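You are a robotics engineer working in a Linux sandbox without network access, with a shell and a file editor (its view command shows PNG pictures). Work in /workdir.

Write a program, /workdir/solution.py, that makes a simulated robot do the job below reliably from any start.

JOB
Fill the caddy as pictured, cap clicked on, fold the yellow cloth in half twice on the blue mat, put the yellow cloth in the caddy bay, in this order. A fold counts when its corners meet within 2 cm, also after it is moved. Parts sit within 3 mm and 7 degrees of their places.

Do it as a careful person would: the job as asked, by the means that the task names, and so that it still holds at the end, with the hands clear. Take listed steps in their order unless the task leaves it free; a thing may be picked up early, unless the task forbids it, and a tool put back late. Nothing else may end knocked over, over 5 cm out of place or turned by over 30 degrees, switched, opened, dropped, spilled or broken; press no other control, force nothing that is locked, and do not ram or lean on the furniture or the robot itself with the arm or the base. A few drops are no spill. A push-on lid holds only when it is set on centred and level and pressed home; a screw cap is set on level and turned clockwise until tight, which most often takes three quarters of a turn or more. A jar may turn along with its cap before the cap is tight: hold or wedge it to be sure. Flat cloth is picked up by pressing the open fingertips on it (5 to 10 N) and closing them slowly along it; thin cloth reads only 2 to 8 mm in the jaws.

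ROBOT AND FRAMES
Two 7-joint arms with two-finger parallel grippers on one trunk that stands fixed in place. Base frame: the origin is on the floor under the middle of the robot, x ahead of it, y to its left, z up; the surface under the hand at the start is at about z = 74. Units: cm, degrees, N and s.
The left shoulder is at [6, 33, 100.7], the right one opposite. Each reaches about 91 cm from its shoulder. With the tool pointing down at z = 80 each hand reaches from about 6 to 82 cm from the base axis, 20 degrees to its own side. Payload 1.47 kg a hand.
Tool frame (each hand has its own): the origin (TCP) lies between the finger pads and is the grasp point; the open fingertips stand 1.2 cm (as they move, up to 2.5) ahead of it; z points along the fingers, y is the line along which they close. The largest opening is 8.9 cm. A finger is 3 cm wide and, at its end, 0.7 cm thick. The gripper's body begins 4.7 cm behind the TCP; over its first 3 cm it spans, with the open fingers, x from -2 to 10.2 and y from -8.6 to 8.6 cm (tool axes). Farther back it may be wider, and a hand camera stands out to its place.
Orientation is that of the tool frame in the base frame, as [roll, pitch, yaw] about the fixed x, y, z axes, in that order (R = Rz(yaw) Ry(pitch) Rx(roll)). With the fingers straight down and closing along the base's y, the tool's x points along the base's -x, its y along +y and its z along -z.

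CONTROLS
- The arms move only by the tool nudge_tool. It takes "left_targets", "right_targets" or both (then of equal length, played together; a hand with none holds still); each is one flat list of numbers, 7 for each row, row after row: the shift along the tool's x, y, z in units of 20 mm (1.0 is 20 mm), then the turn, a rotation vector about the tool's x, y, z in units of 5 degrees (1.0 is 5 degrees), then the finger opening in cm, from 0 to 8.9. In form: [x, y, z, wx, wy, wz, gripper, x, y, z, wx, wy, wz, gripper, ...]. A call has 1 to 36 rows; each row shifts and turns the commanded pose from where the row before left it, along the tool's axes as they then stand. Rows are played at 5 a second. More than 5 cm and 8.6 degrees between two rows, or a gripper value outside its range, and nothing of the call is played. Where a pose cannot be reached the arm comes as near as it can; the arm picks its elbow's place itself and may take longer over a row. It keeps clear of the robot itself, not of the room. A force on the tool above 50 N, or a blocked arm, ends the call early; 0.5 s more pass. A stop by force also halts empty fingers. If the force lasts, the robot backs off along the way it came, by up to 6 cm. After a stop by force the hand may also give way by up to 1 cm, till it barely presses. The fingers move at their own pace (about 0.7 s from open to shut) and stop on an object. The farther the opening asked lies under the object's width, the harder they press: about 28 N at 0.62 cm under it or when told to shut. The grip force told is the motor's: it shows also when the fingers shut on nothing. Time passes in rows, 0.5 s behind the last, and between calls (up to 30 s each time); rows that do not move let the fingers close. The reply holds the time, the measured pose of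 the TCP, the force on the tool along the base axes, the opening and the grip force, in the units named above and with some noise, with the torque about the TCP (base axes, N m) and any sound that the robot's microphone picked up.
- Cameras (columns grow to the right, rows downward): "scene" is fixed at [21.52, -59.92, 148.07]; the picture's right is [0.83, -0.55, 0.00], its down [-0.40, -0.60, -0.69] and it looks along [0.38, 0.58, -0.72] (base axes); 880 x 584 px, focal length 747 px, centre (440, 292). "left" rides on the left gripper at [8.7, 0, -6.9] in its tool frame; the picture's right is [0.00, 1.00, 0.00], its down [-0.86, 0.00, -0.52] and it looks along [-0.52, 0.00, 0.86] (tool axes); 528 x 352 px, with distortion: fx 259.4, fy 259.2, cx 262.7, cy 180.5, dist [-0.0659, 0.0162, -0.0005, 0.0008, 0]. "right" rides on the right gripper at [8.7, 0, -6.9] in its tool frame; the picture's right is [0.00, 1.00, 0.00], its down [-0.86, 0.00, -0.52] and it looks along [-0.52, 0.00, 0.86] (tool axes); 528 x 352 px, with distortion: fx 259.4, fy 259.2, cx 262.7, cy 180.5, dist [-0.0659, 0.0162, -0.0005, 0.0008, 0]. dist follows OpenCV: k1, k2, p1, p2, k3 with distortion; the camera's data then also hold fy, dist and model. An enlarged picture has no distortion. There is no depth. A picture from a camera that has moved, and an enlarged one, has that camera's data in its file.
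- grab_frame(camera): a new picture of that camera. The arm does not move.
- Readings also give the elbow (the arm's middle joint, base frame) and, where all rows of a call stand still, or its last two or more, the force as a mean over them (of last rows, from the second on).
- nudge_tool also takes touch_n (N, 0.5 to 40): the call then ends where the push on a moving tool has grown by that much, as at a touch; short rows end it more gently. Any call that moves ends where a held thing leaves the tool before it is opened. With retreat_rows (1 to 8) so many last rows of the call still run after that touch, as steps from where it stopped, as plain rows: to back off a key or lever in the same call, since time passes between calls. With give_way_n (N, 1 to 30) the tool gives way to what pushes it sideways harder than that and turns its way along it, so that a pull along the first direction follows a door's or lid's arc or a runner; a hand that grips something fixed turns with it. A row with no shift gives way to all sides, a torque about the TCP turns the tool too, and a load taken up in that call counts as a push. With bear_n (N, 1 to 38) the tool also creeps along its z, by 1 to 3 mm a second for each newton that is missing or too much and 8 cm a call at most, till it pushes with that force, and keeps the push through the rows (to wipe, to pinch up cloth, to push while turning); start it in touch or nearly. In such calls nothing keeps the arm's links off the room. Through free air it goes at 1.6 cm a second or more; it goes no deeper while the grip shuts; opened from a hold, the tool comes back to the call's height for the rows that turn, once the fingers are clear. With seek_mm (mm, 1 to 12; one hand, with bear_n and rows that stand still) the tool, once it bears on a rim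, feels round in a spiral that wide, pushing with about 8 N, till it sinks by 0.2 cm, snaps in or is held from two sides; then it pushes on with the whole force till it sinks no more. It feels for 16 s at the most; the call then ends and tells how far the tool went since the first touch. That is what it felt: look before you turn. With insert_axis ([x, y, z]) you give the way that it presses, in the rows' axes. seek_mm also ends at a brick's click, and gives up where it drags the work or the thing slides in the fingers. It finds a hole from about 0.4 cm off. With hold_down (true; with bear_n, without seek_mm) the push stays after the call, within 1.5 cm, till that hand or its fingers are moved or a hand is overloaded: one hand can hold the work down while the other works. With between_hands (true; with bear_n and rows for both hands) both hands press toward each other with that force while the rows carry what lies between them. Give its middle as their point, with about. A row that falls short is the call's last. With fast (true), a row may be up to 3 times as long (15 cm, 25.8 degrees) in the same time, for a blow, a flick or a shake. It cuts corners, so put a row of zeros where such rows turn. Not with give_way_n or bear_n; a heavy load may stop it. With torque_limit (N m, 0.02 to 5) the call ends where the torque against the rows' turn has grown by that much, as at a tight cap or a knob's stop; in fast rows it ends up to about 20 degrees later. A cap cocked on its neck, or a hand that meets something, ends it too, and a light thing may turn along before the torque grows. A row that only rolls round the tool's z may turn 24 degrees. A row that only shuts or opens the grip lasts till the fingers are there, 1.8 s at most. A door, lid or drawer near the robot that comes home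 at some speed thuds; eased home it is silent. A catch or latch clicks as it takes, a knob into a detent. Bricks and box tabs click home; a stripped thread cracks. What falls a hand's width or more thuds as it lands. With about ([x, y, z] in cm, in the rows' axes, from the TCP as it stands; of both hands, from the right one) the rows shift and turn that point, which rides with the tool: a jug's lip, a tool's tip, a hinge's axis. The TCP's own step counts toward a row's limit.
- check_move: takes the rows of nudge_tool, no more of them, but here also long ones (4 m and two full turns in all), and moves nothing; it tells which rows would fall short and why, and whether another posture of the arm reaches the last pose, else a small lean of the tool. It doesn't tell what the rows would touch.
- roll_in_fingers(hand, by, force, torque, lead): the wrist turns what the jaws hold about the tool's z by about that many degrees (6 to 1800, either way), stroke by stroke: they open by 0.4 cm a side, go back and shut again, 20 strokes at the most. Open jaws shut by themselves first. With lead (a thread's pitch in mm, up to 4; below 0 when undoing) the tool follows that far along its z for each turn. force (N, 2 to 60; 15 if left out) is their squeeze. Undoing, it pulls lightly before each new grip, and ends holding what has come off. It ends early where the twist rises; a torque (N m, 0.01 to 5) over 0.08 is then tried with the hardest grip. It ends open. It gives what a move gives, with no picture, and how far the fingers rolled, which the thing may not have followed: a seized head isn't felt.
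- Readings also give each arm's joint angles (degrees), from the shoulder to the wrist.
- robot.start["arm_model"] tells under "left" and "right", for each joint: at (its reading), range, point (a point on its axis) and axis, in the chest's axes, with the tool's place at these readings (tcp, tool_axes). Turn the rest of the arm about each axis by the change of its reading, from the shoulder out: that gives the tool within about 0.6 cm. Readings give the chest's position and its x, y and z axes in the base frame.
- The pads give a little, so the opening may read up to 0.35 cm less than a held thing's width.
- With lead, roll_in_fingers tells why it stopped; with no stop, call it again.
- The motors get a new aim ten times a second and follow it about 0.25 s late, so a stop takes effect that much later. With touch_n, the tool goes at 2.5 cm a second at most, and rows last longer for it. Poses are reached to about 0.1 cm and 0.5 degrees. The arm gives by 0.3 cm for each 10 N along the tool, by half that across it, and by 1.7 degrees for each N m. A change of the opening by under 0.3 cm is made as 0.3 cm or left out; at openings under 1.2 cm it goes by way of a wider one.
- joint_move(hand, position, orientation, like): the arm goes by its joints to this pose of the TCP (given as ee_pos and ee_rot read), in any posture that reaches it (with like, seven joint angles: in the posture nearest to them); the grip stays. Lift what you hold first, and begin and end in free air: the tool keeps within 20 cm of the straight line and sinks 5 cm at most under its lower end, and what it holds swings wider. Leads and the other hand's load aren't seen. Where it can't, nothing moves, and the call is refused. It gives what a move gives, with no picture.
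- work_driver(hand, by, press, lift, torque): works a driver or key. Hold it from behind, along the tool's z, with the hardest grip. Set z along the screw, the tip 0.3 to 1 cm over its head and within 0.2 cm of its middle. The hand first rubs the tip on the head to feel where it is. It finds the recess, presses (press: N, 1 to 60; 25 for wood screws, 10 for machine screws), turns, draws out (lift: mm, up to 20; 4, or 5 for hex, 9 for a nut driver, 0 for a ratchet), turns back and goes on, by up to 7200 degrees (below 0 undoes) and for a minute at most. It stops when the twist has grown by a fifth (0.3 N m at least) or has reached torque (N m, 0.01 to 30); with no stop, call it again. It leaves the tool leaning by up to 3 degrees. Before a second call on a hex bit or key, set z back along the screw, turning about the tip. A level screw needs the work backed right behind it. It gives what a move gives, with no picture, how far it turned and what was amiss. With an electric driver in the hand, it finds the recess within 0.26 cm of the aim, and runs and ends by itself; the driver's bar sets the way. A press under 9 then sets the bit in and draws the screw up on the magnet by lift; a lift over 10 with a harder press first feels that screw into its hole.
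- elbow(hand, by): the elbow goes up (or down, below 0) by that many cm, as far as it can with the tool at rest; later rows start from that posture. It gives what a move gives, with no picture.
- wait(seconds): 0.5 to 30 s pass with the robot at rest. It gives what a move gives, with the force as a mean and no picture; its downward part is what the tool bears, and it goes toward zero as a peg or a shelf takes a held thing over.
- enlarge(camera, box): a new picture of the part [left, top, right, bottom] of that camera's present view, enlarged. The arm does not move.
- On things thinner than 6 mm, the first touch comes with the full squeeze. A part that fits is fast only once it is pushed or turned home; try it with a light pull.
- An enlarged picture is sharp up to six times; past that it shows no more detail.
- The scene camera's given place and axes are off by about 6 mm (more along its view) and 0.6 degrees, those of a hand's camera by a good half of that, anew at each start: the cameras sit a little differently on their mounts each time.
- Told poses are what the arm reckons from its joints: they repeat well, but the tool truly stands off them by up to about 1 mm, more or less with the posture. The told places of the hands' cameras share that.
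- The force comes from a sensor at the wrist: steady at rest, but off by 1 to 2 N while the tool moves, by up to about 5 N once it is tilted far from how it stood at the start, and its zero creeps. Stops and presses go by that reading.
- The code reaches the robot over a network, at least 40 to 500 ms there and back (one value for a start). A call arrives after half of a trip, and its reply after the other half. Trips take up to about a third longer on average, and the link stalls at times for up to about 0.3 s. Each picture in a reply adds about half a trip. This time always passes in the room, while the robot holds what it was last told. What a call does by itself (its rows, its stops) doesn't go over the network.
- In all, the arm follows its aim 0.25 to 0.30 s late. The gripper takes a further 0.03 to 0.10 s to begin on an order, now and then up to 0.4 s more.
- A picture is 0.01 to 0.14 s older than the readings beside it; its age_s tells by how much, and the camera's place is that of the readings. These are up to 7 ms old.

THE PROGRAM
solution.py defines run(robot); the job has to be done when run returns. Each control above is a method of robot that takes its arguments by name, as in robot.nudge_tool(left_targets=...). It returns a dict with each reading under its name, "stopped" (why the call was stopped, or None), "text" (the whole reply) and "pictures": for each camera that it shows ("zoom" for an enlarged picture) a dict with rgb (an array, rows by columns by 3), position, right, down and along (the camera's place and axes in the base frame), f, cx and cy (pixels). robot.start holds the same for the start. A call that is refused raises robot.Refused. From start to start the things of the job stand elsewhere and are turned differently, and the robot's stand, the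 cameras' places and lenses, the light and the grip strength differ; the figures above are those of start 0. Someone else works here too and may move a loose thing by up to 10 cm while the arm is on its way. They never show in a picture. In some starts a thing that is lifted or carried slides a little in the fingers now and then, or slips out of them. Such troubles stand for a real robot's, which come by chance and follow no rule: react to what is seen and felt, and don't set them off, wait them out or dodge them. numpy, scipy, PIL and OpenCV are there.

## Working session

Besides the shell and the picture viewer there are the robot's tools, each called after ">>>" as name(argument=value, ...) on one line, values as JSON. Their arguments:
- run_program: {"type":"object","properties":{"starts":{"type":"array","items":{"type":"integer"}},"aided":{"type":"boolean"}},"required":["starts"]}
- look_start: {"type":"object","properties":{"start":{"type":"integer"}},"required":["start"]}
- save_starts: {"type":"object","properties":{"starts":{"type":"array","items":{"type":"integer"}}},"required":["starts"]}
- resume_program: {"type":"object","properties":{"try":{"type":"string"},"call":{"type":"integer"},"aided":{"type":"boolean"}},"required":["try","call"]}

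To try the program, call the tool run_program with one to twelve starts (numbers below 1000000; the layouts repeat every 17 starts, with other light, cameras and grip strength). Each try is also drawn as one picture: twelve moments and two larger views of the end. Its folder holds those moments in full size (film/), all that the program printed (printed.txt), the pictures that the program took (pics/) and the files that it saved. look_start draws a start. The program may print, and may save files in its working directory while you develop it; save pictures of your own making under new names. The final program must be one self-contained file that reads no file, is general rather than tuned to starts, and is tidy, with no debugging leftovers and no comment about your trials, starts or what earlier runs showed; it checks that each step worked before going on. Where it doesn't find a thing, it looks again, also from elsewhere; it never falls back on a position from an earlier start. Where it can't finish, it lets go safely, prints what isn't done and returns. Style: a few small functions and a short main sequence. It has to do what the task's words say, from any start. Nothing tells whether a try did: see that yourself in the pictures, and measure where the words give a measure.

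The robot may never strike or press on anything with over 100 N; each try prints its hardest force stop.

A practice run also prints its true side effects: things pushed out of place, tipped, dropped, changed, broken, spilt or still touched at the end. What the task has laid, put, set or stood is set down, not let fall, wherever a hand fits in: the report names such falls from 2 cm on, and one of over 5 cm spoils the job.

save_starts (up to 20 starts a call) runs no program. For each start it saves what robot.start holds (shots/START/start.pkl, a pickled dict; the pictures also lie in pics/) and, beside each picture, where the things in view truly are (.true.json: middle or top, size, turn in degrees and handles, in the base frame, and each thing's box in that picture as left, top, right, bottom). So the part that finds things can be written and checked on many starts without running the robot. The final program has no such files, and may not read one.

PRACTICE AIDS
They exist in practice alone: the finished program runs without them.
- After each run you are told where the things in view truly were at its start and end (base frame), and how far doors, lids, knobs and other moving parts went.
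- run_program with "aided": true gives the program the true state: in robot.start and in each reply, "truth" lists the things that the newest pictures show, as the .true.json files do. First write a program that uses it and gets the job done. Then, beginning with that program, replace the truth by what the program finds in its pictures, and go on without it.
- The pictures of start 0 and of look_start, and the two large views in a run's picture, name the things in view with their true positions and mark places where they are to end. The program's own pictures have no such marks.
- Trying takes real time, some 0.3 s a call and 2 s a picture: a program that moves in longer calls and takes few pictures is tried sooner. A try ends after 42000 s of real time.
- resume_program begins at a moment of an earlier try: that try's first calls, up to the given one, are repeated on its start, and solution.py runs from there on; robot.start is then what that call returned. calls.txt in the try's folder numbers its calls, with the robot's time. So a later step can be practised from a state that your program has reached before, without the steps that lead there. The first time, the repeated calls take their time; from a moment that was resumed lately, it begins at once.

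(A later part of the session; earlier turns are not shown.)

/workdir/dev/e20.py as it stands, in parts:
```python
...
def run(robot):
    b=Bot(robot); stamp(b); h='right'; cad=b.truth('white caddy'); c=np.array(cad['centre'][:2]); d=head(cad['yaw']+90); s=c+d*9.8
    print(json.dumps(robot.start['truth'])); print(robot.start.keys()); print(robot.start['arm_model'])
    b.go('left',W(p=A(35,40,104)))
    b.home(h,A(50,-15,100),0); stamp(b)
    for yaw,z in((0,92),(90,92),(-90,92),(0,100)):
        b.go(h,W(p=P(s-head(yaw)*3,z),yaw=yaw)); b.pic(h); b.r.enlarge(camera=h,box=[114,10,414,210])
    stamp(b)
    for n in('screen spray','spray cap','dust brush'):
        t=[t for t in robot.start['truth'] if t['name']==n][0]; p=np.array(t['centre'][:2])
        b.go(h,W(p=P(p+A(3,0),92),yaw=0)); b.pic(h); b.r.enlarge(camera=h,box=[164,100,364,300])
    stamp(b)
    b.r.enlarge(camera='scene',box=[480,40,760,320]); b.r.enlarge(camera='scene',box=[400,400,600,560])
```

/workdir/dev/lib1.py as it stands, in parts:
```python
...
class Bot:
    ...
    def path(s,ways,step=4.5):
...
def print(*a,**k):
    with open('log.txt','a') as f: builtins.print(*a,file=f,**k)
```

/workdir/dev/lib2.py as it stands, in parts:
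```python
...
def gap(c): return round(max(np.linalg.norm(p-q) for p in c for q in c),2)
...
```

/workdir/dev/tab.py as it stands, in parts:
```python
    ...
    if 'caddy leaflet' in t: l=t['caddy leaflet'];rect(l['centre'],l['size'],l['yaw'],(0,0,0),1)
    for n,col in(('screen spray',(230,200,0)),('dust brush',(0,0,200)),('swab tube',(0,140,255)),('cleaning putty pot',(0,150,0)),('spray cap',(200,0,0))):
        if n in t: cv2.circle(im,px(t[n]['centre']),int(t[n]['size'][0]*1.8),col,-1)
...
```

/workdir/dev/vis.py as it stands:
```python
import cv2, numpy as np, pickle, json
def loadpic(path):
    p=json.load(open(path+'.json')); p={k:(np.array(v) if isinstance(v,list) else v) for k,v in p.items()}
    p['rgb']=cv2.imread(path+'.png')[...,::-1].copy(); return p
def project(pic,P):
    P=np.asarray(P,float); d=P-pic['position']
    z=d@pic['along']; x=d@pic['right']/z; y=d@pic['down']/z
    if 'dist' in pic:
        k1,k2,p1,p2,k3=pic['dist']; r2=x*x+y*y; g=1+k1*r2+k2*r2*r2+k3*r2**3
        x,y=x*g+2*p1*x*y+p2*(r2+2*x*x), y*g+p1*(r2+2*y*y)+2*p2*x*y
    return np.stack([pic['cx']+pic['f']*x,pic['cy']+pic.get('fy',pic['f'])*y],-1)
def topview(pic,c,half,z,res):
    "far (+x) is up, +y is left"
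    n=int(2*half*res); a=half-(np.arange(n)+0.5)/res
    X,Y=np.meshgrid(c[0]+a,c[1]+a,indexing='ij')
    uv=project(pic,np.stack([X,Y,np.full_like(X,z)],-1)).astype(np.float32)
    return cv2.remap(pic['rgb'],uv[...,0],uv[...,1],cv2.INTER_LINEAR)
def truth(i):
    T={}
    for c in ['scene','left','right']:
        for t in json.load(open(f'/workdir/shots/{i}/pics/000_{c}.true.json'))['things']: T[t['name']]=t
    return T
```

View /workdir/tmp/m.png

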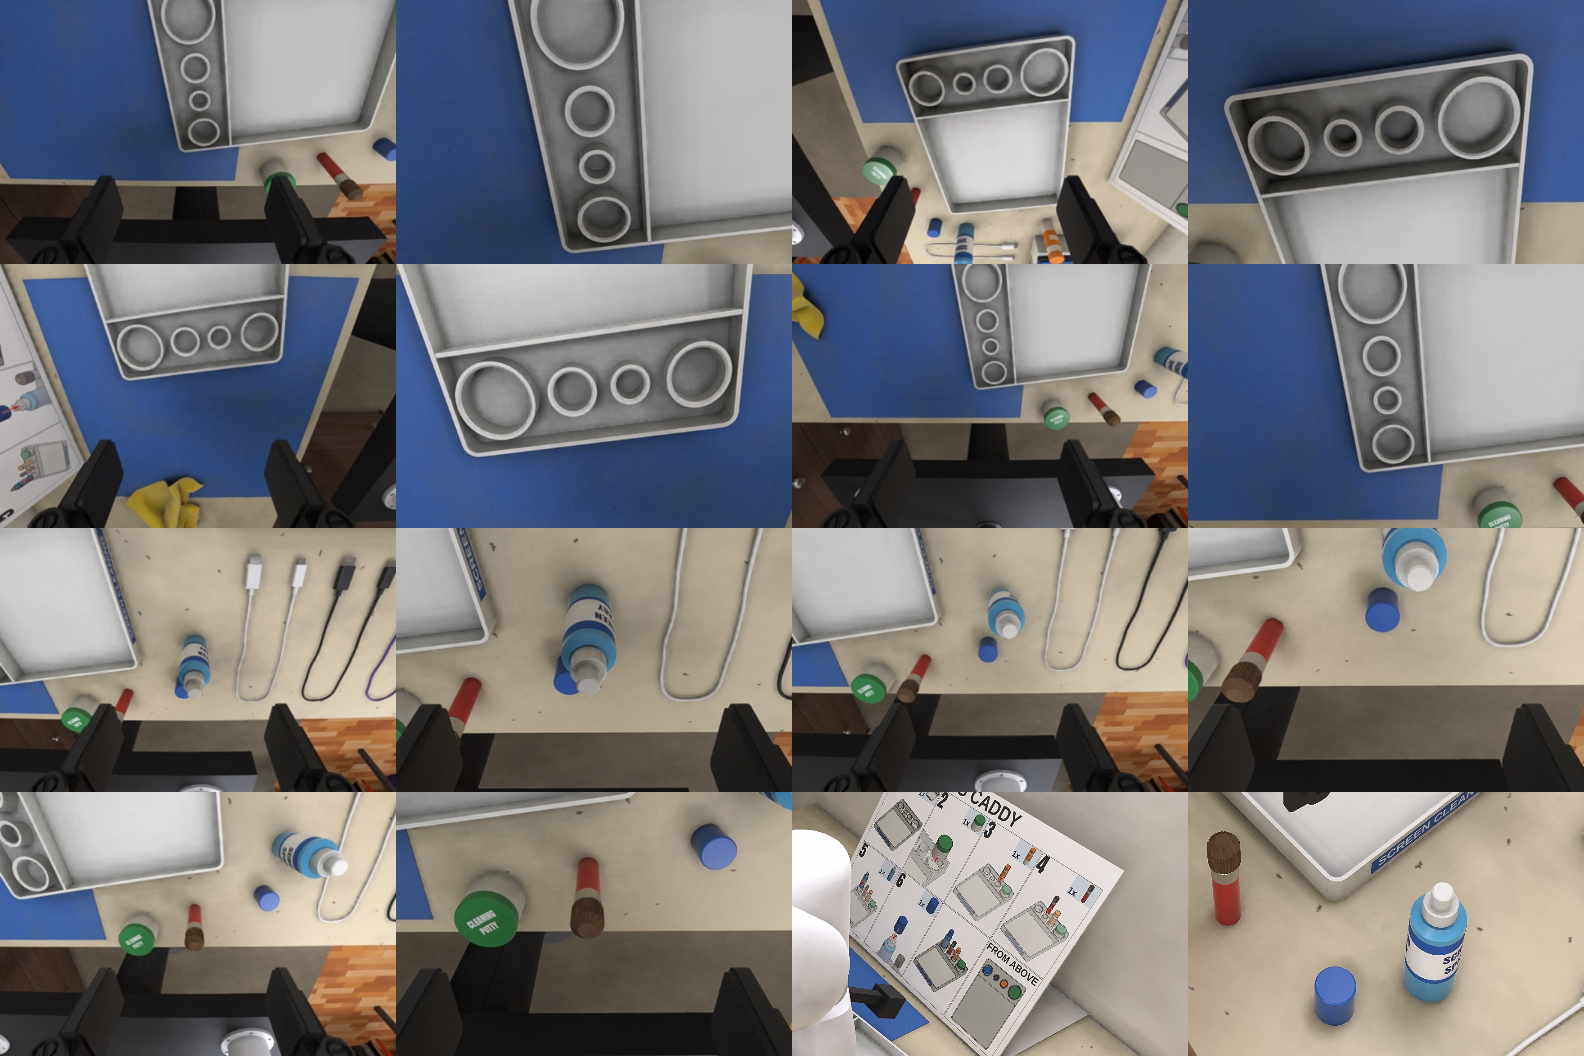

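```bash
cd /workdir; cat > tmp/g1.py <<'EOF'
import sys; sys.path.insert(0,'/workdir/dev')
from vis import *
a=np.radians(7); u=np.array([np.cos(a),np.sin(a),0]); v=np.array([-u[1],u[0],0]); c=np.array([55.7,-9.9,0])
def cv(p,z,res=40):
    s=np.arange(-11,11,1/res); t=np.arange(14.5,4.5,-1/res); S,T=np.meshgrid(s,t)
    P=c+S[...,None]*u+T[...,None]*v+[0,0,z]; uv=project(p,P).astype(np.float32)
    im=cv2.remap(p['rgb'],uv[...,0],uv[...,1],cv2.INTER_CUBIC)
    for k in range(-11,11): cv2.line(im,(int((k+11)*res),0),(int((k+11)*res),8),(255,0,0))
    for k in range(5,15): cv2.line(im,(0,int((14.5-k)*res)),(8,int((14.5-k)*res)),(255,0,0))
    return im
ims=[cv(loadpic(f'runs/030_start0/pics/{n}_zoom'),76.6) for n in('006','010','014','017')]
cv2.imwrite('tmp/m.png',np.vstack([np.hstack(ims[:2]),np.hstack(ims[2:])])[...,::-1])
print(open('runs/030_start0/pics/006_zoom.json').read()); print(open('runs/030_start0/pics/005_right.json').read()); print(ims[0].shape, loadpic('runs/030_start0/pics/006_zoom')['rgb'].shape, loadpic('runs/030_start0/pics/021_zoom')['rgb'].shape)
EOF
python3 tmp/g1.py
```

```text
{"position": [60.19, -0.14, 99.11], "right": [0.0025, -1.0, 0.0011], "down": [-0.8569, -0.0015, 0.5155], "along": [-0.5155, -0.0023, -0.8569], "f": 436.9, "cx": 262.1, "cy": 301.7, "age_s": 0.04}
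{"position": [60.2, -0.15, 99.12], "right": [0.0023, -1.0, 0.001], "down": [-0.857, -0.0014, 0.5154], "along": [-0.5154, -0.002, -0.857], "f": 259.4, "cx": 262.7, "cy": 180.5, "fy": 259.2, "dist": [-0.0659, 0.0162, -0.0005, 0.0008, 0], "model": "radial", "age_s": 0.034}
(400, 880, 3) (354, 528, 3) (354, 528, 3)
```

View /workdir/tmp/m.png

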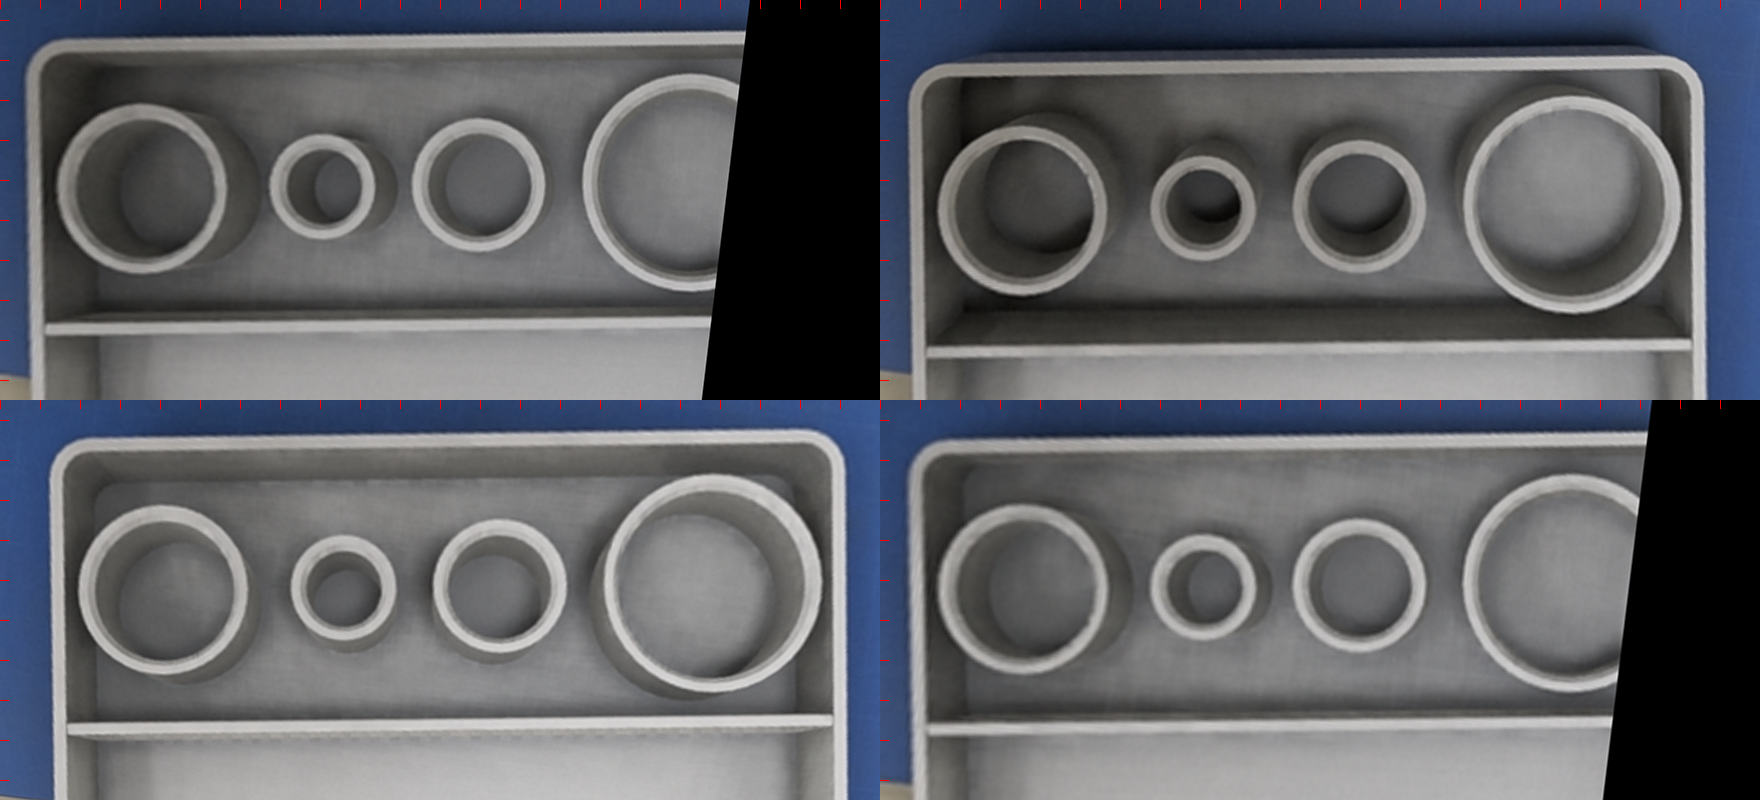

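```bash
cd /workdir; cat > tmp/g2.py <<'EOF'
import sys; sys.path.insert(0,'/workdir/dev')
from vis import *
from scipy.optimize import least_squares
from scipy.spatial.transform import Rotation as Rot
from scipy.ndimage import map_coordinates
np.set_printoptions(precision=3,suppress=True)
pics=[loadpic(f'runs/030_start0/pics/{n}') for n in('006_zoom','010_zoom','014_zoom','017_zoom','005_right','009_right','013_right','016_right','026_right')]
def fixed(p,m):
    R=np.array([p['right'],p['down'],p['along']]); q=dict(p); q['position']=p['position']+m[:3]@R
    q['right'],q['down'],q['along']=Rot.from_rotvec(m[3:],degrees=True).as_matrix()@R; return q
# g: sx0..3, sy, r0..3, zring, zdiv, ydiv, hx, hy, tilt
g0=np.array([-7.02,-2.59,1.28,6.53,9.55,1.93,1.13,1.48,2.53,76.8,76.6,6.0,9.65,13.15,0.3])
def model(g,pose):
    P=[];N=[]
    for i in range(4):
        a=np.linspace(0,2*np.pi,36,endpoint=False); n=np.c_[np.cos(a),np.sin(a),0*a]; P.append(n*g[5+i]+[g[i],g[4],g[9]]);N.append(n)
    s=np.linspace(-8,8,30); t=np.linspace(-11.5,11.5,30); o=np.ones(30)
    for y,z in((g[13],76.83),(-g[13],76.83),(g[11],g[10])): P.append(np.c_[s,o*y,o*z]);N.append(np.c_[0*o,o,0*o])
    for x in(g[12],-g[12]): P.append(np.c_[o*x,t,o*76.83]);N.append(np.c_[o,0*o,0*o])
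    R=Rot.from_euler('z',pose[2],degrees=True).as_matrix(); P=np.vstack(P); P[:,2]+=P[:,1]*np.radians(g[14])
    return P@R.T+[pose[0],pose[1],0],np.vstack(N)@R.T
x=np.r_[np.zeros(6),55.7,-9.9,7,g0]
for it,span in enumerate((0.6,0.5,0.3,0.25,0.2,0.2)):
    P,N=model(x[9:],x[6:9]); obs=[]
    off=np.arange(-span-0.3,span+0.31,0.02)
    for p in pics:
        q=fixed(p,x[:6]); uv=project(q,P[:,None]+N[:,None]*off[None,:,None]); g=p['rgb'].min(2).astype(float)
        I=map_coordinates(g,[uv[...,1],uv[...,0]],order=1,cval=np.nan)
        c=I[:,15:-15]; r=np.minimum(c-I[:,:-30],c-I[:,30:]); D=np.gradient(I,axis=1); r=D[:,7:-23]-D[:,23:-7]
        ok=np.isfinite(r).all(1); r=np.nan_to_num(r); k=r.argmax(1); ok&=(k>0)&(k<r.shape[1]-1)&(np.minimum(D[np.arange(len(k)),k+7],-D[np.arange(len(k)),k+23])>0.5)
        obs.append((ok,uv[np.arange(len(k)),k+15]))
    def res(x):
        P,N=model(x[9:],x[6:9]); out=[x[:3]/0.35*0.03,x[3:6]/0.35*0.03]
        for p,(ok,uv) in zip(pics,obs):
            q=fixed(p,x[:6]); a=project(q,P[ok]); T=np.cross(N[ok],[0,0,1]); t=project(q,P[ok]+T*0.1)-a; n=project(q,P[ok]+N[ok]*0.1)-a
            cr=lambda a,b:a[:,0]*b[:,1]-a[:,1]*b[:,0]
            out.append(cr(uv[ok]-a,t)/cr(n,t)*0.1)
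        return np.concatenate(out)
    s=least_squares(res,x,loss='cauchy',f_scale=0.04); x=s.x; print(x[:9],x[9:],np.median(abs(s.fun)),len(s.fun))
EOF
python3 tmp/g2.py; python3 - <<'EOF'
import cv2,numpy as np
a=[cv2.imread(f'/workdir/runs/030_start0/pics/{n}_zoom.png') for n in('021','027','029')]
a[2]=cv2.resize(a[2],(int(a[2].shape[1]*708/a[2].shape[0]),708))
cv2.imwrite('/workdir/tmp/m.png',np.hstack([np.vstack(a[:2]),a[2]]))
EOF
```

```text
[ 0.25  -0.219 -0.169  0.027  0.088 -0.181 55.712 -9.89   7.445] [-7.117 -2.616  1.278  6.586  9.584  1.925  1.108  1.46   2.527 76.581
 76.792  6.128  9.648 13.136  0.483] 0.017550516101687574 1968
[ 0.249 -0.22  -0.172  0.028  0.075 -0.173 55.715 -9.891  7.467] [-7.122 -2.616  1.278  6.591  9.585  1.943  1.132  1.482  2.543 76.576
 76.795  6.126  9.652 13.14   0.439] 0.017427089722459602 1974
[ 0.25  -0.221 -0.172  0.032  0.077 -0.174 55.714 -9.893  7.464] [-7.122 -2.616  1.278  6.591  9.586  1.944  1.133  1.482  2.544 76.575
 76.794  6.128  9.653 13.141  0.448] 0.019424676751034917 1982
[ 0.252 -0.22  -0.169  0.026  0.084 -0.174 55.713 -9.892  7.463] [-7.119 -2.613  1.279  6.59   9.586  1.943  1.132  1.481  2.543 76.574
 76.787  6.128  9.651 13.14   0.453] 0.010863708292477611 1981
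[ 0.251 -0.22  -0.172  0.029  0.081 -0.176 55.713 -9.895  7.461] [-7.121 -2.615  1.279  6.591  9.587  1.945  1.132  1.482  2.544 76.574
 76.795  6.129  9.652 13.142  0.455] 0.01939596354569166 1984
[ 0.251 -0.22  -0.173  0.031  0.08  -0.17  55.714 -9.895  7.465] [-7.12  -2.615  1.278  6.59   9.588  1.943  1.133  1.481  2.544 76.577
 76.796  6.13   9.654 13.142  0.458] 0.01966666146949702 1982
```

View /workdir/tmp/m.png

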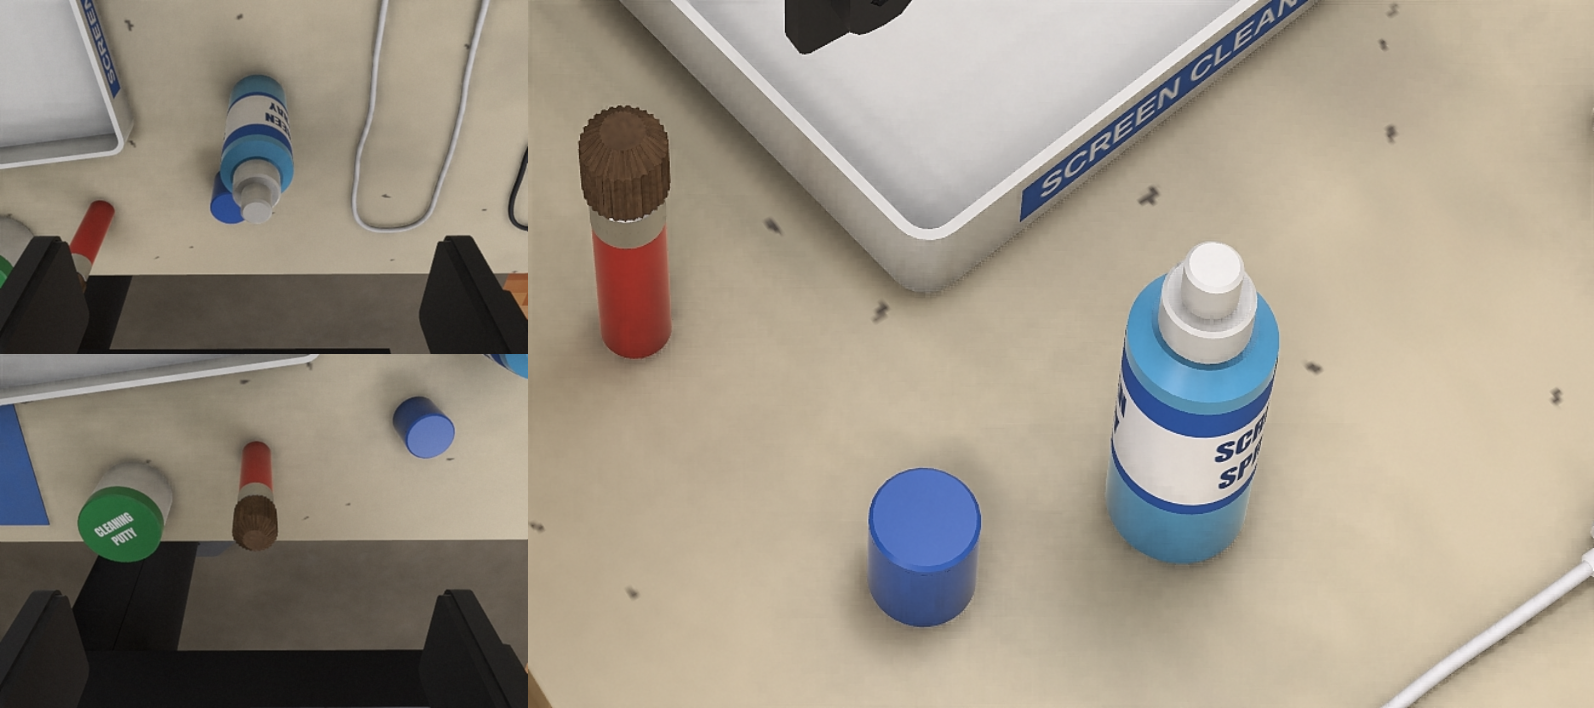

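```bash
cd /workdir; cat > tmp/g3.py <<'EOF'
import sys; sys.path.insert(0,'/workdir/dev')
from vis import *
from scipy.spatial.transform import Rotation as Rot
def fixed(p,m):
    R=np.array([p['right'],p['down'],p['along']]); q=dict(p); q['position']=p['position']+m[:3]@R
    q['right'],q['down'],q['along']=Rot.from_rotvec(m[3:],degrees=True).as_matrix()@R; return q
m=np.array([0.251,-0.22,-0.172,0.03,0.08,-0.175])
ims=[]
for n,c,r in(('021_zoom',(49.9,-32),1.7),('016_right',(49.9,-32),1.7),('027_zoom',(41.4,-20.9),0.87),('020_right',(41.4,-20.9),0.87),('027_zoom',(38.6,-13.2),2.3),('009_right',(66.6,-30.2),1.25),('000_right',(66.6,-30.2),1.25),('027_zoom',(43.7,-30.2),1.3)):
    p=fixed(loadpic('runs/030_start0/pics/'+n),m); c=np.array([*c,74.]); d=p['position']-c; d[2]=0; d/=np.linalg.norm(d); t=np.array([-d[1],d[0],0])
    S,Z=np.meshgrid(np.arange(-3,3,0.025),np.arange(13,-1,-0.02)); P=c+S[...,None]*t+Z[...,None]*[0,0,1]+np.sqrt(np.maximum(r*r-S*S,0))[...,None]*d
    uv=project(p,P).astype(np.float32); im=cv2.remap(p['rgb'],uv[...,0],uv[...,1],cv2.INTER_CUBIC)
    for k in range(12): cv2.line(im,(0,(13-k)*50),(30,(13-k)*50),(255,0,255)); cv2.putText(im,str(k),(0,(13-k)*50-3),0,0.5,(255,0,255))
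    for k in range(-2,3): cv2.line(im,(120+40*k,670),(120+40*k,700),(255,0,255))
    ims.append(im)
cv2.imwrite('tmp/m.png',np.hstack(ims)[...,::-1])
EOF
python3 tmp/g3.py
```

```text
(no output)
```

View /workdir/tmp/m.png

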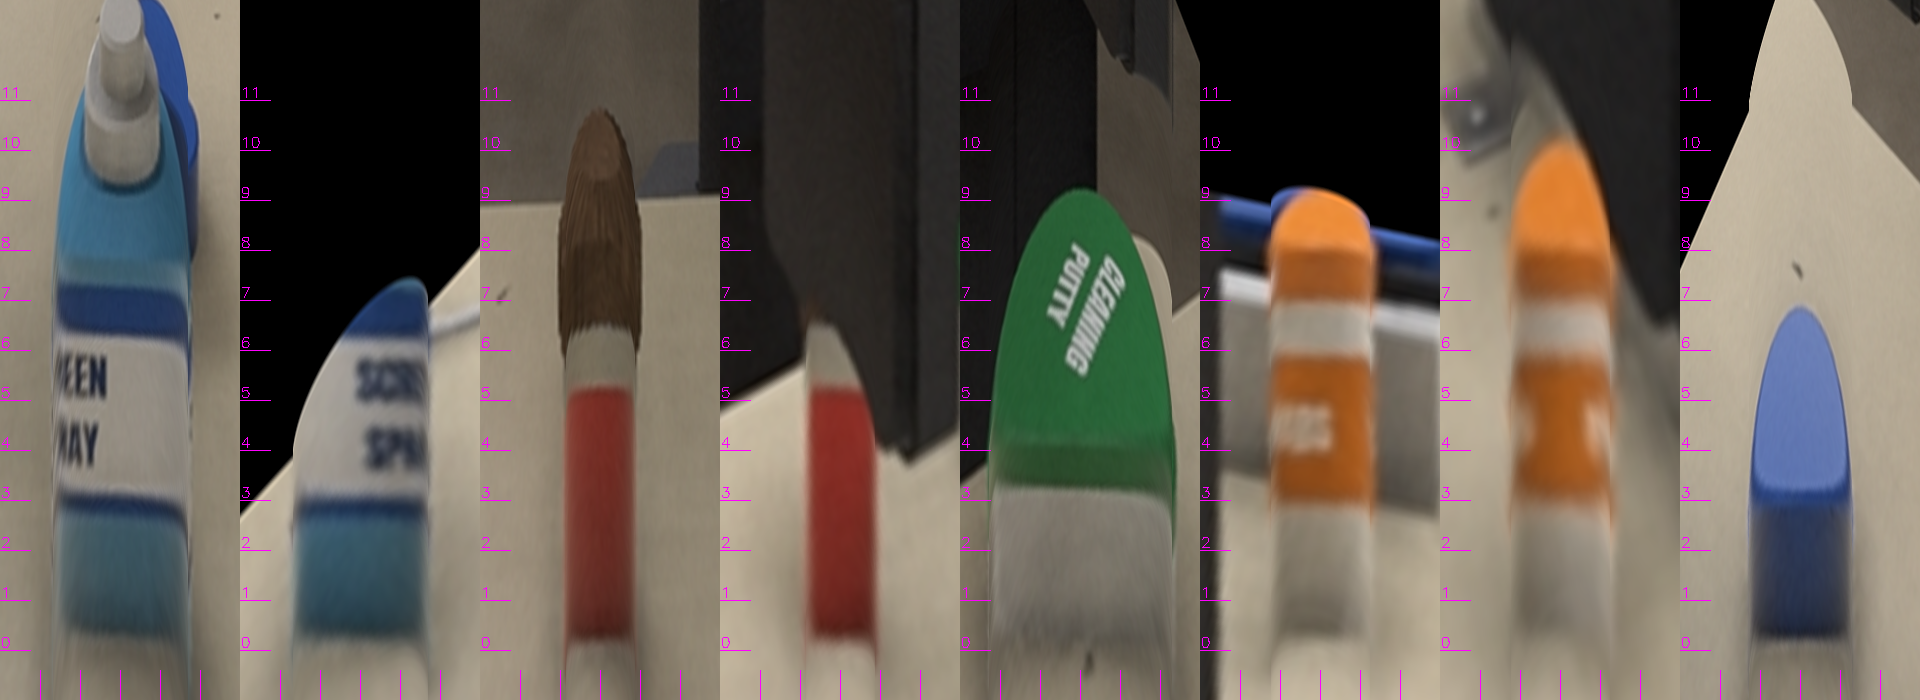

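```bash
mkdir -p /workdir/src; cd /workdir/src; cat > a_core.py <<'EOF'
"""Fill the cleaning caddy, fold the yellow cloth twice on the blue mat and lay it in the caddy's bay.

Units are cm, degrees and N, in the base frame.  A hand's attitude is a yaw (where its camera side
points) and a lean (a level vector, in degrees, toward which the fingertips swing out).
"""
from collections import namedtuple

import cv2
import numpy as np
from scipy.optimize import least_squares
from scipy.spatial.transform import Rotation

TABLE = 74.0
HANDS = ("left", "right")
SHOULDER = {"left": np.array([6, 33, 100.7]), "right": np.array([6, -33, 100.7])}
WRIST_BACK, WRIST_REACH = 24, 68.5
OPEN = 8.9
UPRIGHT = np.zeros(2)
AHEAD, LEFT = np.array([1.0, 0]), np.array([0, 1.0])


class Stuck(Exception):
    """A step could not be finished."""


# ---------------------------------------------------------------- geometry

def at(xy, z):
    return np.array([xy[0], xy[1], z], float)


def length(v):
    return np.linalg.norm(v, axis=-1)


def unit(v):
    return v / np.maximum(length(v), 1e-9)[..., None]


def angle(v):
    return np.degrees(np.arctan2(v[1], v[0]))


def heading(degrees):
    return np.stack([np.cos(np.radians(degrees)), np.sin(np.radians(degrees))], -1)


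def wrap(degrees):
    return (degrees + 180) % 360 - 180


def across(v):
    """The level vector turned a quarter turn to the left."""
    return np.stack([-v[..., 1], v[..., 0]], -1)


def placed(points, pose):
    """Points given in a frame that stands at pose (x, y, yaw), in the base frame."""
    out = np.array(points, float)
    ahead = heading(pose[2])
    out[..., :2] = pose[:2] + out[..., :1] * ahead + out[..., 1:2] * across(ahead)
    return out


def tool_axes(yaw, lean):
    swing = Rotation.from_rotvec([lean[1], -lean[0], 0], degrees=True)
    return (swing * Rotation.from_euler("xyz", [180, 0, yaw], degrees=True)).as_matrix()


def fingertip(opening):
    """How far the fingertips stand ahead of the TCP."""
    return 5.5 * np.sqrt(1 - ((opening / 2 - 0.9) / 5.5) ** 2) - 3


def reaches(hand, point, lean):
    wrist = point - WRIST_BACK * tool_axes(0, lean)[:, 2] - SHOULDER[hand]
    return length(wrist) <= WRIST_REACH


def lean_to_reach(hand, point, axis=None):
    """The least lean (along axis, else away from the shoulder) that brings the point within reach."""
    outward = unit(point[:2] - SHOULDER[hand][:2])
    axis = outward if axis is None else axis * np.sign(axis @ outward)
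    return axis * next((tilt for tilt in range(40) if reaches(hand, point, axis * tilt)), 40)


# ---------------------------------------------------------------- pictures

class Shot:
    """A picture with its camera; mount (3 shifts, 3 turns) corrects the camera's told place."""

    def __init__(self, picture, mount):
        self.picture = picture
        self.rgb = np.ascontiguousarray(picture["rgb"], np.float32)
        self.remount(mount)

    def remount(self, mount):
        axes = np.array([self.picture[name] for name in ("right", "down", "along")], float)
        self.eye = np.array(self.picture["position"], float) + mount[:3] @ axes
        self.axes = Rotation.from_rotvec(mount[3:], degrees=True).as_matrix() @ axes

    def pixel(self, points):
        seen = (points - self.eye) @ self.axes.T
        x, y = np.moveaxis(np.clip(seen[..., :2] / np.maximum(seen[..., 2:], 0.1), -1.6, 1.6), -1, 0)
        k1, k2, p1, p2, k3 = self.picture.get("dist", [0] * 5)
        r2 = x * x + y * y
        gain = 1 + r2 * (k1 + r2 * (k2 + r2 * k3))
        x, y = (x * gain + 2 * p1 * x * y + p2 * (r2 + 2 * x * x),
                y * gain + 2 * p2 * x * y + p1 * (r2 + 2 * y * y))
        f = self.picture["f"]
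        return np.stack([self.picture["cx"] + f * x, self.picture["cy"] + self.picture.get("fy", f) * y], -1)

    def colour(self, points):
        """The colours at these points; black outside the picture."""
        pixels = self.pixel(points).astype(np.float32).reshape(-1, 2)
        padded = np.resize(pixels, (len(pixels) // 1000 + 1, 1000, 2))
        colours = cv2.remap(self.rgb, padded, None, cv2.INTER_LINEAR).reshape(-1, 3)
        return colours[:len(pixels)].reshape(points.shape)


def grid(centre, half, step, z):
    """Points on a level square, indexed by x, then y."""
    offsets = np.arange(-half, half + step / 2, step)
    x, y = np.meshgrid(centre[0] + offsets, centre[1] + offsets, indexing="ij")
    return np.stack([x, y, np.full_like(x, z)], -1)


def has_colour(rgb, hue, spread, saturation):
    hsv = cv2.cvtColor(np.ascontiguousarray(rgb, np.float32).reshape(-1, 1, 3), cv2.COLOR_RGB2HSV).reshape(rgb.shape)
    return (abs(wrap(hsv[..., 0] - hue)) < spread) & (hsv[..., 1] > saturation) & (hsv[..., 2] > 30)


# ---------------------------------------------------------------- arms

class Arms:
    """Moves the hands through waypoints: dicts with any of p, xy, z, yaw, lean and grip."""

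    FIELDS = {"p": slice(0, 3), "xy": slice(0, 2), "z": 2, "yaw": 3, "lean": slice(4, 6), "grip": 6}

    def __init__(self, robot):
        self.robot, self.reply = robot, robot.start
        self.grip = {hand: min(self.width(hand), OPEN) for hand in HANDS}
        self.mount = {hand: np.zeros(6) for hand in HANDS}
        self.aimed = {}

    def position(self, hand):
        return np.array(self.reply[hand + "_ee_pos"], float)

    def width(self, hand):
        return self.reply[hand + "_gripper_width"]

    def force(self, hand):
        return np.array(self.reply[hand + "_wrist_force"], float)

    def state(self, hand):
        """x, y, z, yaw, lean (2) and grip that the next row starts from."""
        if hand in self.aimed:
            return self.aimed[hand].copy()
        axes = Rotation.from_euler("xyz", self.reply[hand + "_ee_rot"], degrees=True).as_matrix()
        lean = unit(axes[:2, 2]) * np.degrees(np.arccos(np.clip(-axes[2, 2], -1, 1)))
        yaw = angle((axes @ tool_axes(0, lean).T) @ tool_axes(0, UPRIGHT)[:, 0])
        yaw = -angle((tool_axes(0, lean).T @ axes)[:, 0])
        wound = self.reply[hand + "_joint angles"][6] * (1 if hand == "left" else -1)
        wound += angle(self.position(hand) - SHOULDER[hand])
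        return np.r_[self.position(hand), wound + wrap(yaw - wound), lean, self.grip[hand]]

    def _path(self, ways, step):
        now = {hand: self.state(hand) for hand in ways}
        path = {hand: [] for hand in ways}
        for waypoints in zip(*ways.values()):
            goal = {hand: now[hand].copy() for hand in ways}
            for hand, waypoint in zip(ways, waypoints):
                for name, value in waypoint.items():
                    goal[hand][self.FIELDS[name]] = value
            gaps = [goal[hand] - now[hand] for hand in ways]
            count = int(max(max(length(gap[:3]) / step, length(gap[3:6]) / 7.8) for gap in gaps)) + 1
            for hand in ways:
                states = np.linspace(now[hand], goal[hand], count + 1)[1:]
                states[:, 6] = goal[hand][6]
                path[hand] += list(states)
            now = goal
        return path

    def _rows(self, hand, states):
        rows, before = [], self.state(hand)
        for state in states:
            axes = tool_axes(before[3], before[4:6])
            turn = Rotation.from_matrix(axes.T @ tool_axes(state[3], state[4:6])).as_rotvec(degrees=True)
            rows += [*(state[:3] - before[:3]) @ axes / 2, *turn / 5, state[6]]
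            before = state
        return [float(number) for number in rows]

    def move(self, ways, step=4.5, **options):
        """Plays the hands' waypoints together; False if the move was stopped."""
        path = self._path(ways, step)
        for first in range(0, len(next(iter(path.values()))), 36):
            piece = {hand: states[first:first + 36] for hand, states in path.items()}
            rows = {hand + "_targets": self._rows(hand, states) for hand, states in piece.items()}
            self.reply = self.robot.nudge_tool(**rows, **options)
            for hand, states in piece.items():
                self.grip[hand], self.aimed[hand] = states[-1][6], states[-1]
                pressing = length(self.force(hand)) > 4 and length(self.position(hand) - states[-1][:3]) < 2
                if self.reply["stopped"] or "bear_n" in options or not pressing:
                    del self.aimed[hand]
            if self.reply["stopped"]:
                return False
        return True

    def go(self, hand, *waypoints, **options):
        return self.move({hand: waypoints}, **options)

    def unwind(self, hand, point, yaw):
        """Goes to the point with the elbow up and the wrist in the middle of its range."""
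        side = 1 if hand == "left" else -1
        swing = -side * float(angle(point - SHOULDER[hand]))
        self.aimed.pop(hand, None)
        self.reply = self.robot.joint_move(hand=hand, position=[float(v) for v in point], orientation=[180, 0, yaw],
                                           like=[swing, 0, 0, 115, 0, 65, swing + side * yaw])

    def look(self, hand):
        return Shot(self.robot.grab_frame(camera=hand)["pictures"][hand], self.mount[hand])

    def look_at(self, hand, xy, height=28, yaw=0):
        """A picture from about that height of the TCP over the table, with xy in its clear middle."""
        point = at(xy - heading(yaw) * (height * 0.12), TABLE + height)
        lean = heading(yaw) * 12
        if not reaches(hand, point, lean):
            lean = lean_to_reach(hand, point)
        self.go(hand, dict(z=max(self.position(hand)[2], TABLE + 18)), dict(p=point, yaw=yaw, lean=lean, grip=OPEN))
        return self.look(hand)
EOF
python3 - <<'EOF'
s=open('a_core.py').read()
s=s.replace("        yaw = angle((axes @ tool_axes(0, lean).T) @ tool_axes(0, UPRIGHT)[:, 0])\n","")
open('a_core.py','w').write(s)
EOF
cat > b_find.py <<'EOF'


# ---------------------------------------------------------------- finding the caddy, the mat and the parts

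# bands: (bottom, top, radius, top face in sight, has the part's colour); socket: place in the row of rings
Part = namedtuple("Part", "name radius height hold colour bands socket ring")
POT = Part("putty pot", 2.35, 4.2, 4.9, (135, 35, 0.3), [(3.2, 4.2, 2.35, True, True)], 6.59, 2.54)
SWAB = Part("swab tube", 1.3, 8.0, 6.3, (27, 11, 0.55),
            [(7.0, 8.0, 1.3, True, True), (3.0, 5.9, 1.2, False, True)], 1.28, 1.48)
BRUSH = Part("dust brush", 1.05, 8.8, 5.6, (2, 13, 0.5),
             [(0.15, 5.2, 0.85, False, True), (6.2, 8.2, 1.05, True, False)], -2.615, 1.13)
SPRAY = Part("screen spray", 1.7, 10.6, 6.8, (199, 11, 0.3),
             [(0.15, 2.7, 1.67, False, True), (7.3, 7.8, 1.67, True, True)], -7.12, 1.94)
CAP = Part("spray cap", 1.3, 2.8, 3.3, (224, 12, 0.3), [(0.1, 2.7, 1.3, True, True)], -7.12, None)
SOCKETED = (POT, SWAB, BRUSH, SPRAY)
SOCKET_ROW, DIVIDER, BAY = 9.59, 6.13, -3.5
RIM = np.array([9.65, 13.14])
FLOOR, RING_TOP, RIM_TOP = TABLE + 0.45, TABLE + 2.57, TABLE + 2.8
MAT_HALF = np.array([19.0, 20.5])
MAT_BLUE = (215, 14, 0.35)


def caddy_lines():
    """Points on the bright top edges of the caddy (rings, rim, divider) and the level normals there."""
    points, normals = [], []
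    for part in SOCKETED:
        for normal in heading(np.arange(0, 360, 20 / part.ring)):
            points.append(at((part.socket, SOCKET_ROW) + normal * part.ring, RING_TOP))
            normals.append(normal)
    for y in (RIM[1], DIVIDER, -RIM[1]):
        for x in np.arange(-8.5, 8.6, 0.5):
            points.append((x, y, RIM_TOP))
            normals.append(LEFT)
    for x in (RIM[0], -RIM[0]):
        for y in np.arange(-12, 12.1, 0.5):
            points.append((x, y, RIM_TOP))
            normals.append(AHEAD)
    return np.array(points), np.c_[normals, np.zeros(len(normals))]


CADDY_POINTS, CADDY_NORMALS = caddy_lines()


def match_caddy(shot, near, half, yaws):
    """The caddy's rough pose (x, y, yaw): where its edges best cover the picture's thin bright lines."""
    step, size = 0.2, 85
    plan = grid(near, half + size * step, step, RIM_TOP - 0.1)
    grey = np.log(shot.colour(plan).min(-1) + 20)
    lines = np.minimum(cv2.morphologyEx(grey, cv2.MORPH_TOPHAT, np.ones((5, 5), np.uint8)), 0.2)
    lines = cv2.GaussianBlur(lines, (0, 0), 1) - cv2.GaussianBlur(lines, (0, 0), 4)
    best = (-np.inf, None)
    for yaw in yaws:
        cells = np.rint(placed(CADDY_POINTS, np.array([0, 0, yaw]))[:, :2] / step).astype(int) + size
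        stencil = np.zeros((2 * size + 1,) * 2, np.float32)
        stencil[tuple(cells.T)] = 1
        _, score, _, (j, i) = cv2.minMaxLoc(cv2.matchTemplate(lines, stencil, cv2.TM_CCORR))
        best = max(best, (score, (*plan[i + size, j + size, :2], yaw)))
    return np.array(best[1])


def trace_caddy(shot, pose, span):
    """Which of the caddy's edge points have a bright line within span of them, and its pixels."""
    offsets = np.arange(-span - 0.16, span + 0.17, 0.02)
    normals = placed(CADDY_NORMALS, np.array([0, 0, pose[2]]))
    probes = placed(CADDY_POINTS, pose)[:, None] + normals[:, None] * offsets[:, None]
    grey = shot.colour(probes).min(-1)
    slope = np.gradient(np.log(grey + 20), axis=1) / 0.02
    rise, fall = slope[:, :-16], -slope[:, 16:]
    best = (np.minimum(rise, fall) + 0.3 * (rise + fall)).argmax(1)
    rows = np.arange(len(best))
    seen = (np.minimum(rise, fall)[rows, best] > 0.25) & (grey.min(1) > 0) & (grey[rows, best + 8] > 70)
    return seen, shot.pixel(probes[rows, best + 8])[seen]


def edge_errors(shot, pose, seen, pixels):
    """How far (cm) the traced pixels lie beside the caddy's edges."""
    points = placed(CADDY_POINTS[seen], pose)
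    normals = placed(CADDY_NORMALS[seen], np.array([0, 0, pose[2]]))
    here = shot.pixel(points)
    square = across(shot.pixel(points + 0.1 * np.cross(normals, [0, 0, 1])) - here)
    return 0.1 * ((pixels - here) * square).sum(1) / ((shot.pixel(points + 0.1 * normals) - here) * square).sum(1)


def fit_caddy(shots, pose, mount=None):
    """Refines the pose and, if given, the camera's mount; also tells the share of edge points that agree."""
    def errors(values):
        if mount is not None:
            for shot in shots:
                shot.remount(values[3:])
        return np.concatenate([values[3:] * 0.08] + [edge_errors(shot, values[:3], *trace)
                                                     for shot, trace in zip(shots, traces)])

    values, traces = np.r_[pose, [] if mount is None else mount], []
    for span in (0.9, 0.6, 0.3, 0.2):
        traces = [trace_caddy(shot, values[:3], span) for shot in shots]
        if sum(seen.sum() for seen, _ in traces) < 30:
            return values, 0
        values = least_squares(errors, values, loss="cauchy", f_scale=span / 5).x
    return values, (abs(errors(values)) < 0.08).sum() / len(CADDY_POINTS) / len(shots)


def find_caddy(shot, last=None):
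    """The caddy's pose in this picture (near its last pose, if there is one), or None."""
    if last is None:
        rough = match_caddy(shot, shot.eye, 28, np.arange(-180, 180, 3.0))
    else:
        rough = match_caddy(shot, last, 13, last[2] + np.arange(-42, 43, 3.0))
    pose, share = fit_caddy([shot], rough)
    return pose if share > 0.2 else None


def socket_of(part, caddy):
    return placed([part.socket, SOCKET_ROW], caddy)


def find_mat(shots):
    """The middle of the mat, which lies square to the robot, or None."""
    step = 0.25
    plan = grid((60, 10), 50, step, TABLE + 0.1)
    blue = np.zeros(plan.shape[:2], bool)
    for shot in shots:
        blue |= has_colour(shot.colour(plan), *MAT_BLUE)
    size = np.rint(2 * MAT_HALF / step).astype(int)
    stencil = np.pad(np.ones(size, np.float32), 6, constant_values=-1)
    _, score, _, (j, i) = cv2.minMaxLoc(cv2.matchTemplate(blue.astype(np.float32), stencil, cv2.TM_CCORR))
    return plan[i + 6, j + 6, :2] + MAT_HALF - step / 2 if score > 0.5 * size.prod() else None


def outline_of(part, margin):
    """Points just inside and outside the part's edges and points in its colour; x is toward the camera."""
    inside, outside, coloured = [], [], []
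    for bottom, top, radius, lid, tinted in part.bands:
        near = heading(np.linspace(-70, 70, 9))
        edges = [(n, bottom) for n in near] + [(-n if lid else n, top) for n in near]
        edges += [(side * LEFT, z) for side in (1, -1) for z in np.arange(bottom + 0.25, top, 0.5)]
        inside += [at(n * (radius - margin), z) for n, z in edges]
        outside += [at(n * (radius + margin), z) for n, z in edges]
        if tinted:
            coloured += [at(n * radius * 0.9, z) for n in near[1::2] for z in np.linspace(bottom, top, 5)[1:-1]]
            coloured += [at(n * radius * 0.8, top) for n in heading(np.arange(-120, 121, 30)) if lid]
    return np.array(inside), np.array(outside), np.array(coloured)


def facing(shot, feet, points):
    """The model points for a part at each of these feet, turned toward the camera."""
    toward = unit(shot.eye[:2] - feet[:, :2])[:, None]
    level = points[:, :1] * toward + points[:, 1:2] * across(toward)
    return feet[:, None] + np.concatenate([level, np.broadcast_to(points[:, 2:], (*level.shape[:2], 1))], -1)


def edge_steps(shot, part, feet, margin):
    inside, outside, _ = (np.log(shot.colour(facing(shot, feet, points)) + 20) for points in outline_of(part, margin))
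    return length(inside - outside)


def find_part(shot, part, near, half, base=TABLE):
    """Where the part stands upright within half of near, or None."""
    feet = grid(near, half, 0.3, base).reshape(-1, 3)
    share = has_colour(shot.colour(facing(shot, feet, outline_of(part, 0)[2])), *part.colour).mean(1)
    feet, share = feet[share > 0.45], share[share > 0.45]
    if not len(feet):
        return None
    score = share * np.minimum(edge_steps(shot, part, feet, 0.25) / 0.4, 1).mean(1)
    if score.max() < 0.45:
        return None
    foot = feet[score.argmax()]
    for half, step, margin in ((0.4, 0.08, 0.12), (0.12, 0.02, 0.06)):
        feet = grid(foot, half, step, base).reshape(-1, 3)
        foot = feet[np.sqrt(edge_steps(shot, part, feet, margin)).mean(1).argmax()]
    return foot[:2]
EOF
cat > ../tmp/t1.py <<'EOF'
import sys,time; sys.path.insert(0,'/workdir/dev')
from vis import loadpic,truth
exec(open('/workdir/src/a_core.py').read()+open('/workdir/src/b_find.py').read())
np.set_printoptions(precision=2,suppress=True)
S=lambda n,m=np.zeros(6):Shot(loadpic('/workdir/runs/030_start0/pics/'+n),m)
t=time.time(); s=S('016_right'); c=find_caddy(s); print(c,time.time()-t)
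shots=[S(n) for n in('016_right','009_right','013_right')]; t=time.time(); v,sh=fit_caddy(shots,c,np.zeros(6)); print(v,sh,time.time()-t)
for n in('000_right','005_right','009_right','013_right','016_right','020_right','023_right','026_right'):
    s=S(n,v[3:]); t=time.time(); print(n,fit_caddy([s],v[:3]),[find_part(s,p,c,32) for p in(*SOCKETED,CAP)],round(time.time()-t,1))
for k in range(34):
    T=truth(k); s=Shot(loadpic(f'/workdir/shots/{k}/pics/000_right'),np.zeros(6)); l=Shot(loadpic(f'/workdir/shots/{k}/pics/000_left'),np.zeros(6))
    m=find_mat([s,l]); print(k,T['white caddy']['foot_top_z'],None if m is None else m-T['blue mat']['top'][:2])
EOF
python3 ../tmp/t1.py
```

```text
[55.51 -9.63  7.74] 0.487933874130249
[55.7  -9.9   7.44  0.16 -0.31 -0.15  0.2  -0.09 -0.27] 0.7981927710843374 0.45432138442993164
000_right (array([55.82, -9.85,  7.26]), np.float64(0.7740963855421686)) [array([ 38.77, -13.17]), array([ 66.61, -30.19]), None, array([ 50.03, -32.03]), array([ 43.79, -30.21])] 1.6
005_right (array([55.7 , -9.86,  7.46]), np.float64(0.7198795180722891)) [array([ 38.51, -13.23]), None, array([ 41.29, -20.99]), None, array([ 43.55, -30.35])] 1.5
009_right (array([55.71, -9.89,  7.42]), np.float64(0.8855421686746988)) [array([ 38.57, -13.23]), array([ 66.59, -30.33]), None, array([ 49.87, -32.03]), array([ 43.59, -30.45])] 1.4
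013_right (array([55.71, -9.9 ,  7.45]), np.float64(0.7078313253012049)) [None, None, None, None, array([42.91, -5.65])] 1.6
016_right (array([55.69, -9.9 ,  7.47]), np.float64(0.7740963855421686)) [array([ 38.55, -13.23]), array([ 28.11, -35.63]), array([ 41.27, -21.03]), None, array([ 43.55, -30.47])] 1.4
020_right (array([55.79, -9.95,  7.57]), np.float64(0.22590361445783133)) [array([ 38.59, -13.09]), None, array([ 41.45, -20.87]), array([ 49.85, -31.91]), None] 1.1
023_right (array([55.77, -9.93,  7.48]), np.float64(0.16265060240963855)) [array([ 38.67, -13.05]), None, array([ 41.39, -20.83]), array([ 49.93, -31.93]), array([ 43.69, -30.17])] 1.4
026_right (array([55.73, -9.92,  7.49]), np.float64(0.4036144578313253)) [array([ 38.61, -13.11]), None, array([ 41.39, -20.87]), array([ 49.93, -31.85]), array([ 43.63, -30.25])] 1.3
0 [74.0, 76.9] [-0.08 -0.12]
1 [74.0, 76.9] [-0.33 -0.38]
2 [74.0, 76.6] [-0.08 -0.62]
3 [74.0, 76.6] [0.42 0.12]
4 [74.0, 76.6] [ 0.17 -0.38]
5 [74.0, 76.6] [-0.33  0.12]
6 [74.0, 76.8] [-0.58 -0.12]
7 [74.0, 76.6] [-0.08  0.12]
8 [74.0, 76.9] [-0.33 -0.62]
9 [74.0, 76.9] [ 0.17 -0.12]
10 [74.0, 76.6] [ 0.17 -0.12]
11 [74.0, 76.6] [-0.58 -0.12]
12 [74.0, 76.8] [-0.58 -0.38]
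13 [74.0, 76.8] [-0.08  0.62]
14 [74.0, 76.6] [-0.33 -0.12]
15 [74.0, 76.8] [-0.08 -0.38]
16 [74.0, 76.8] [ 0.17 -0.12]
17 [74.0, 76.9] [-0.08  0.12]
18 [74.0, 76.9] [ 0.17 -0.12]
19 [74.0, 76.6] [-0.58  0.12]
20 [74.0, 76.6] [-0.33 -0.38]
21 [74.0, 76.6] [ 0.17 -0.12]
22 [74.0, 76.6] [0.17 0.62]
23 [74.0, 76.8] [ 0.17 -0.12]
24 [74.0, 76.6] [-0.58 -0.38]
25 [74.0, 76.9] [ 0.42 -0.38]
26 [74.0, 76.9] [-0.33 -0.12]
27 [74.0, 76.6] [-0.33  0.12]
28 [74.0, 76.6] [ 0.17 -0.38]
29 [74.0, 76.8] [ 0.17 -0.12]
30 [74.0, 76.8] [0.17 0.62]
31 [74.0, 76.6] [-0.08 -0.12]
32 [74.0, 76.8] [-0.33 -0.12]
33 [74.0, 76.8] [0.17 0.12]
```

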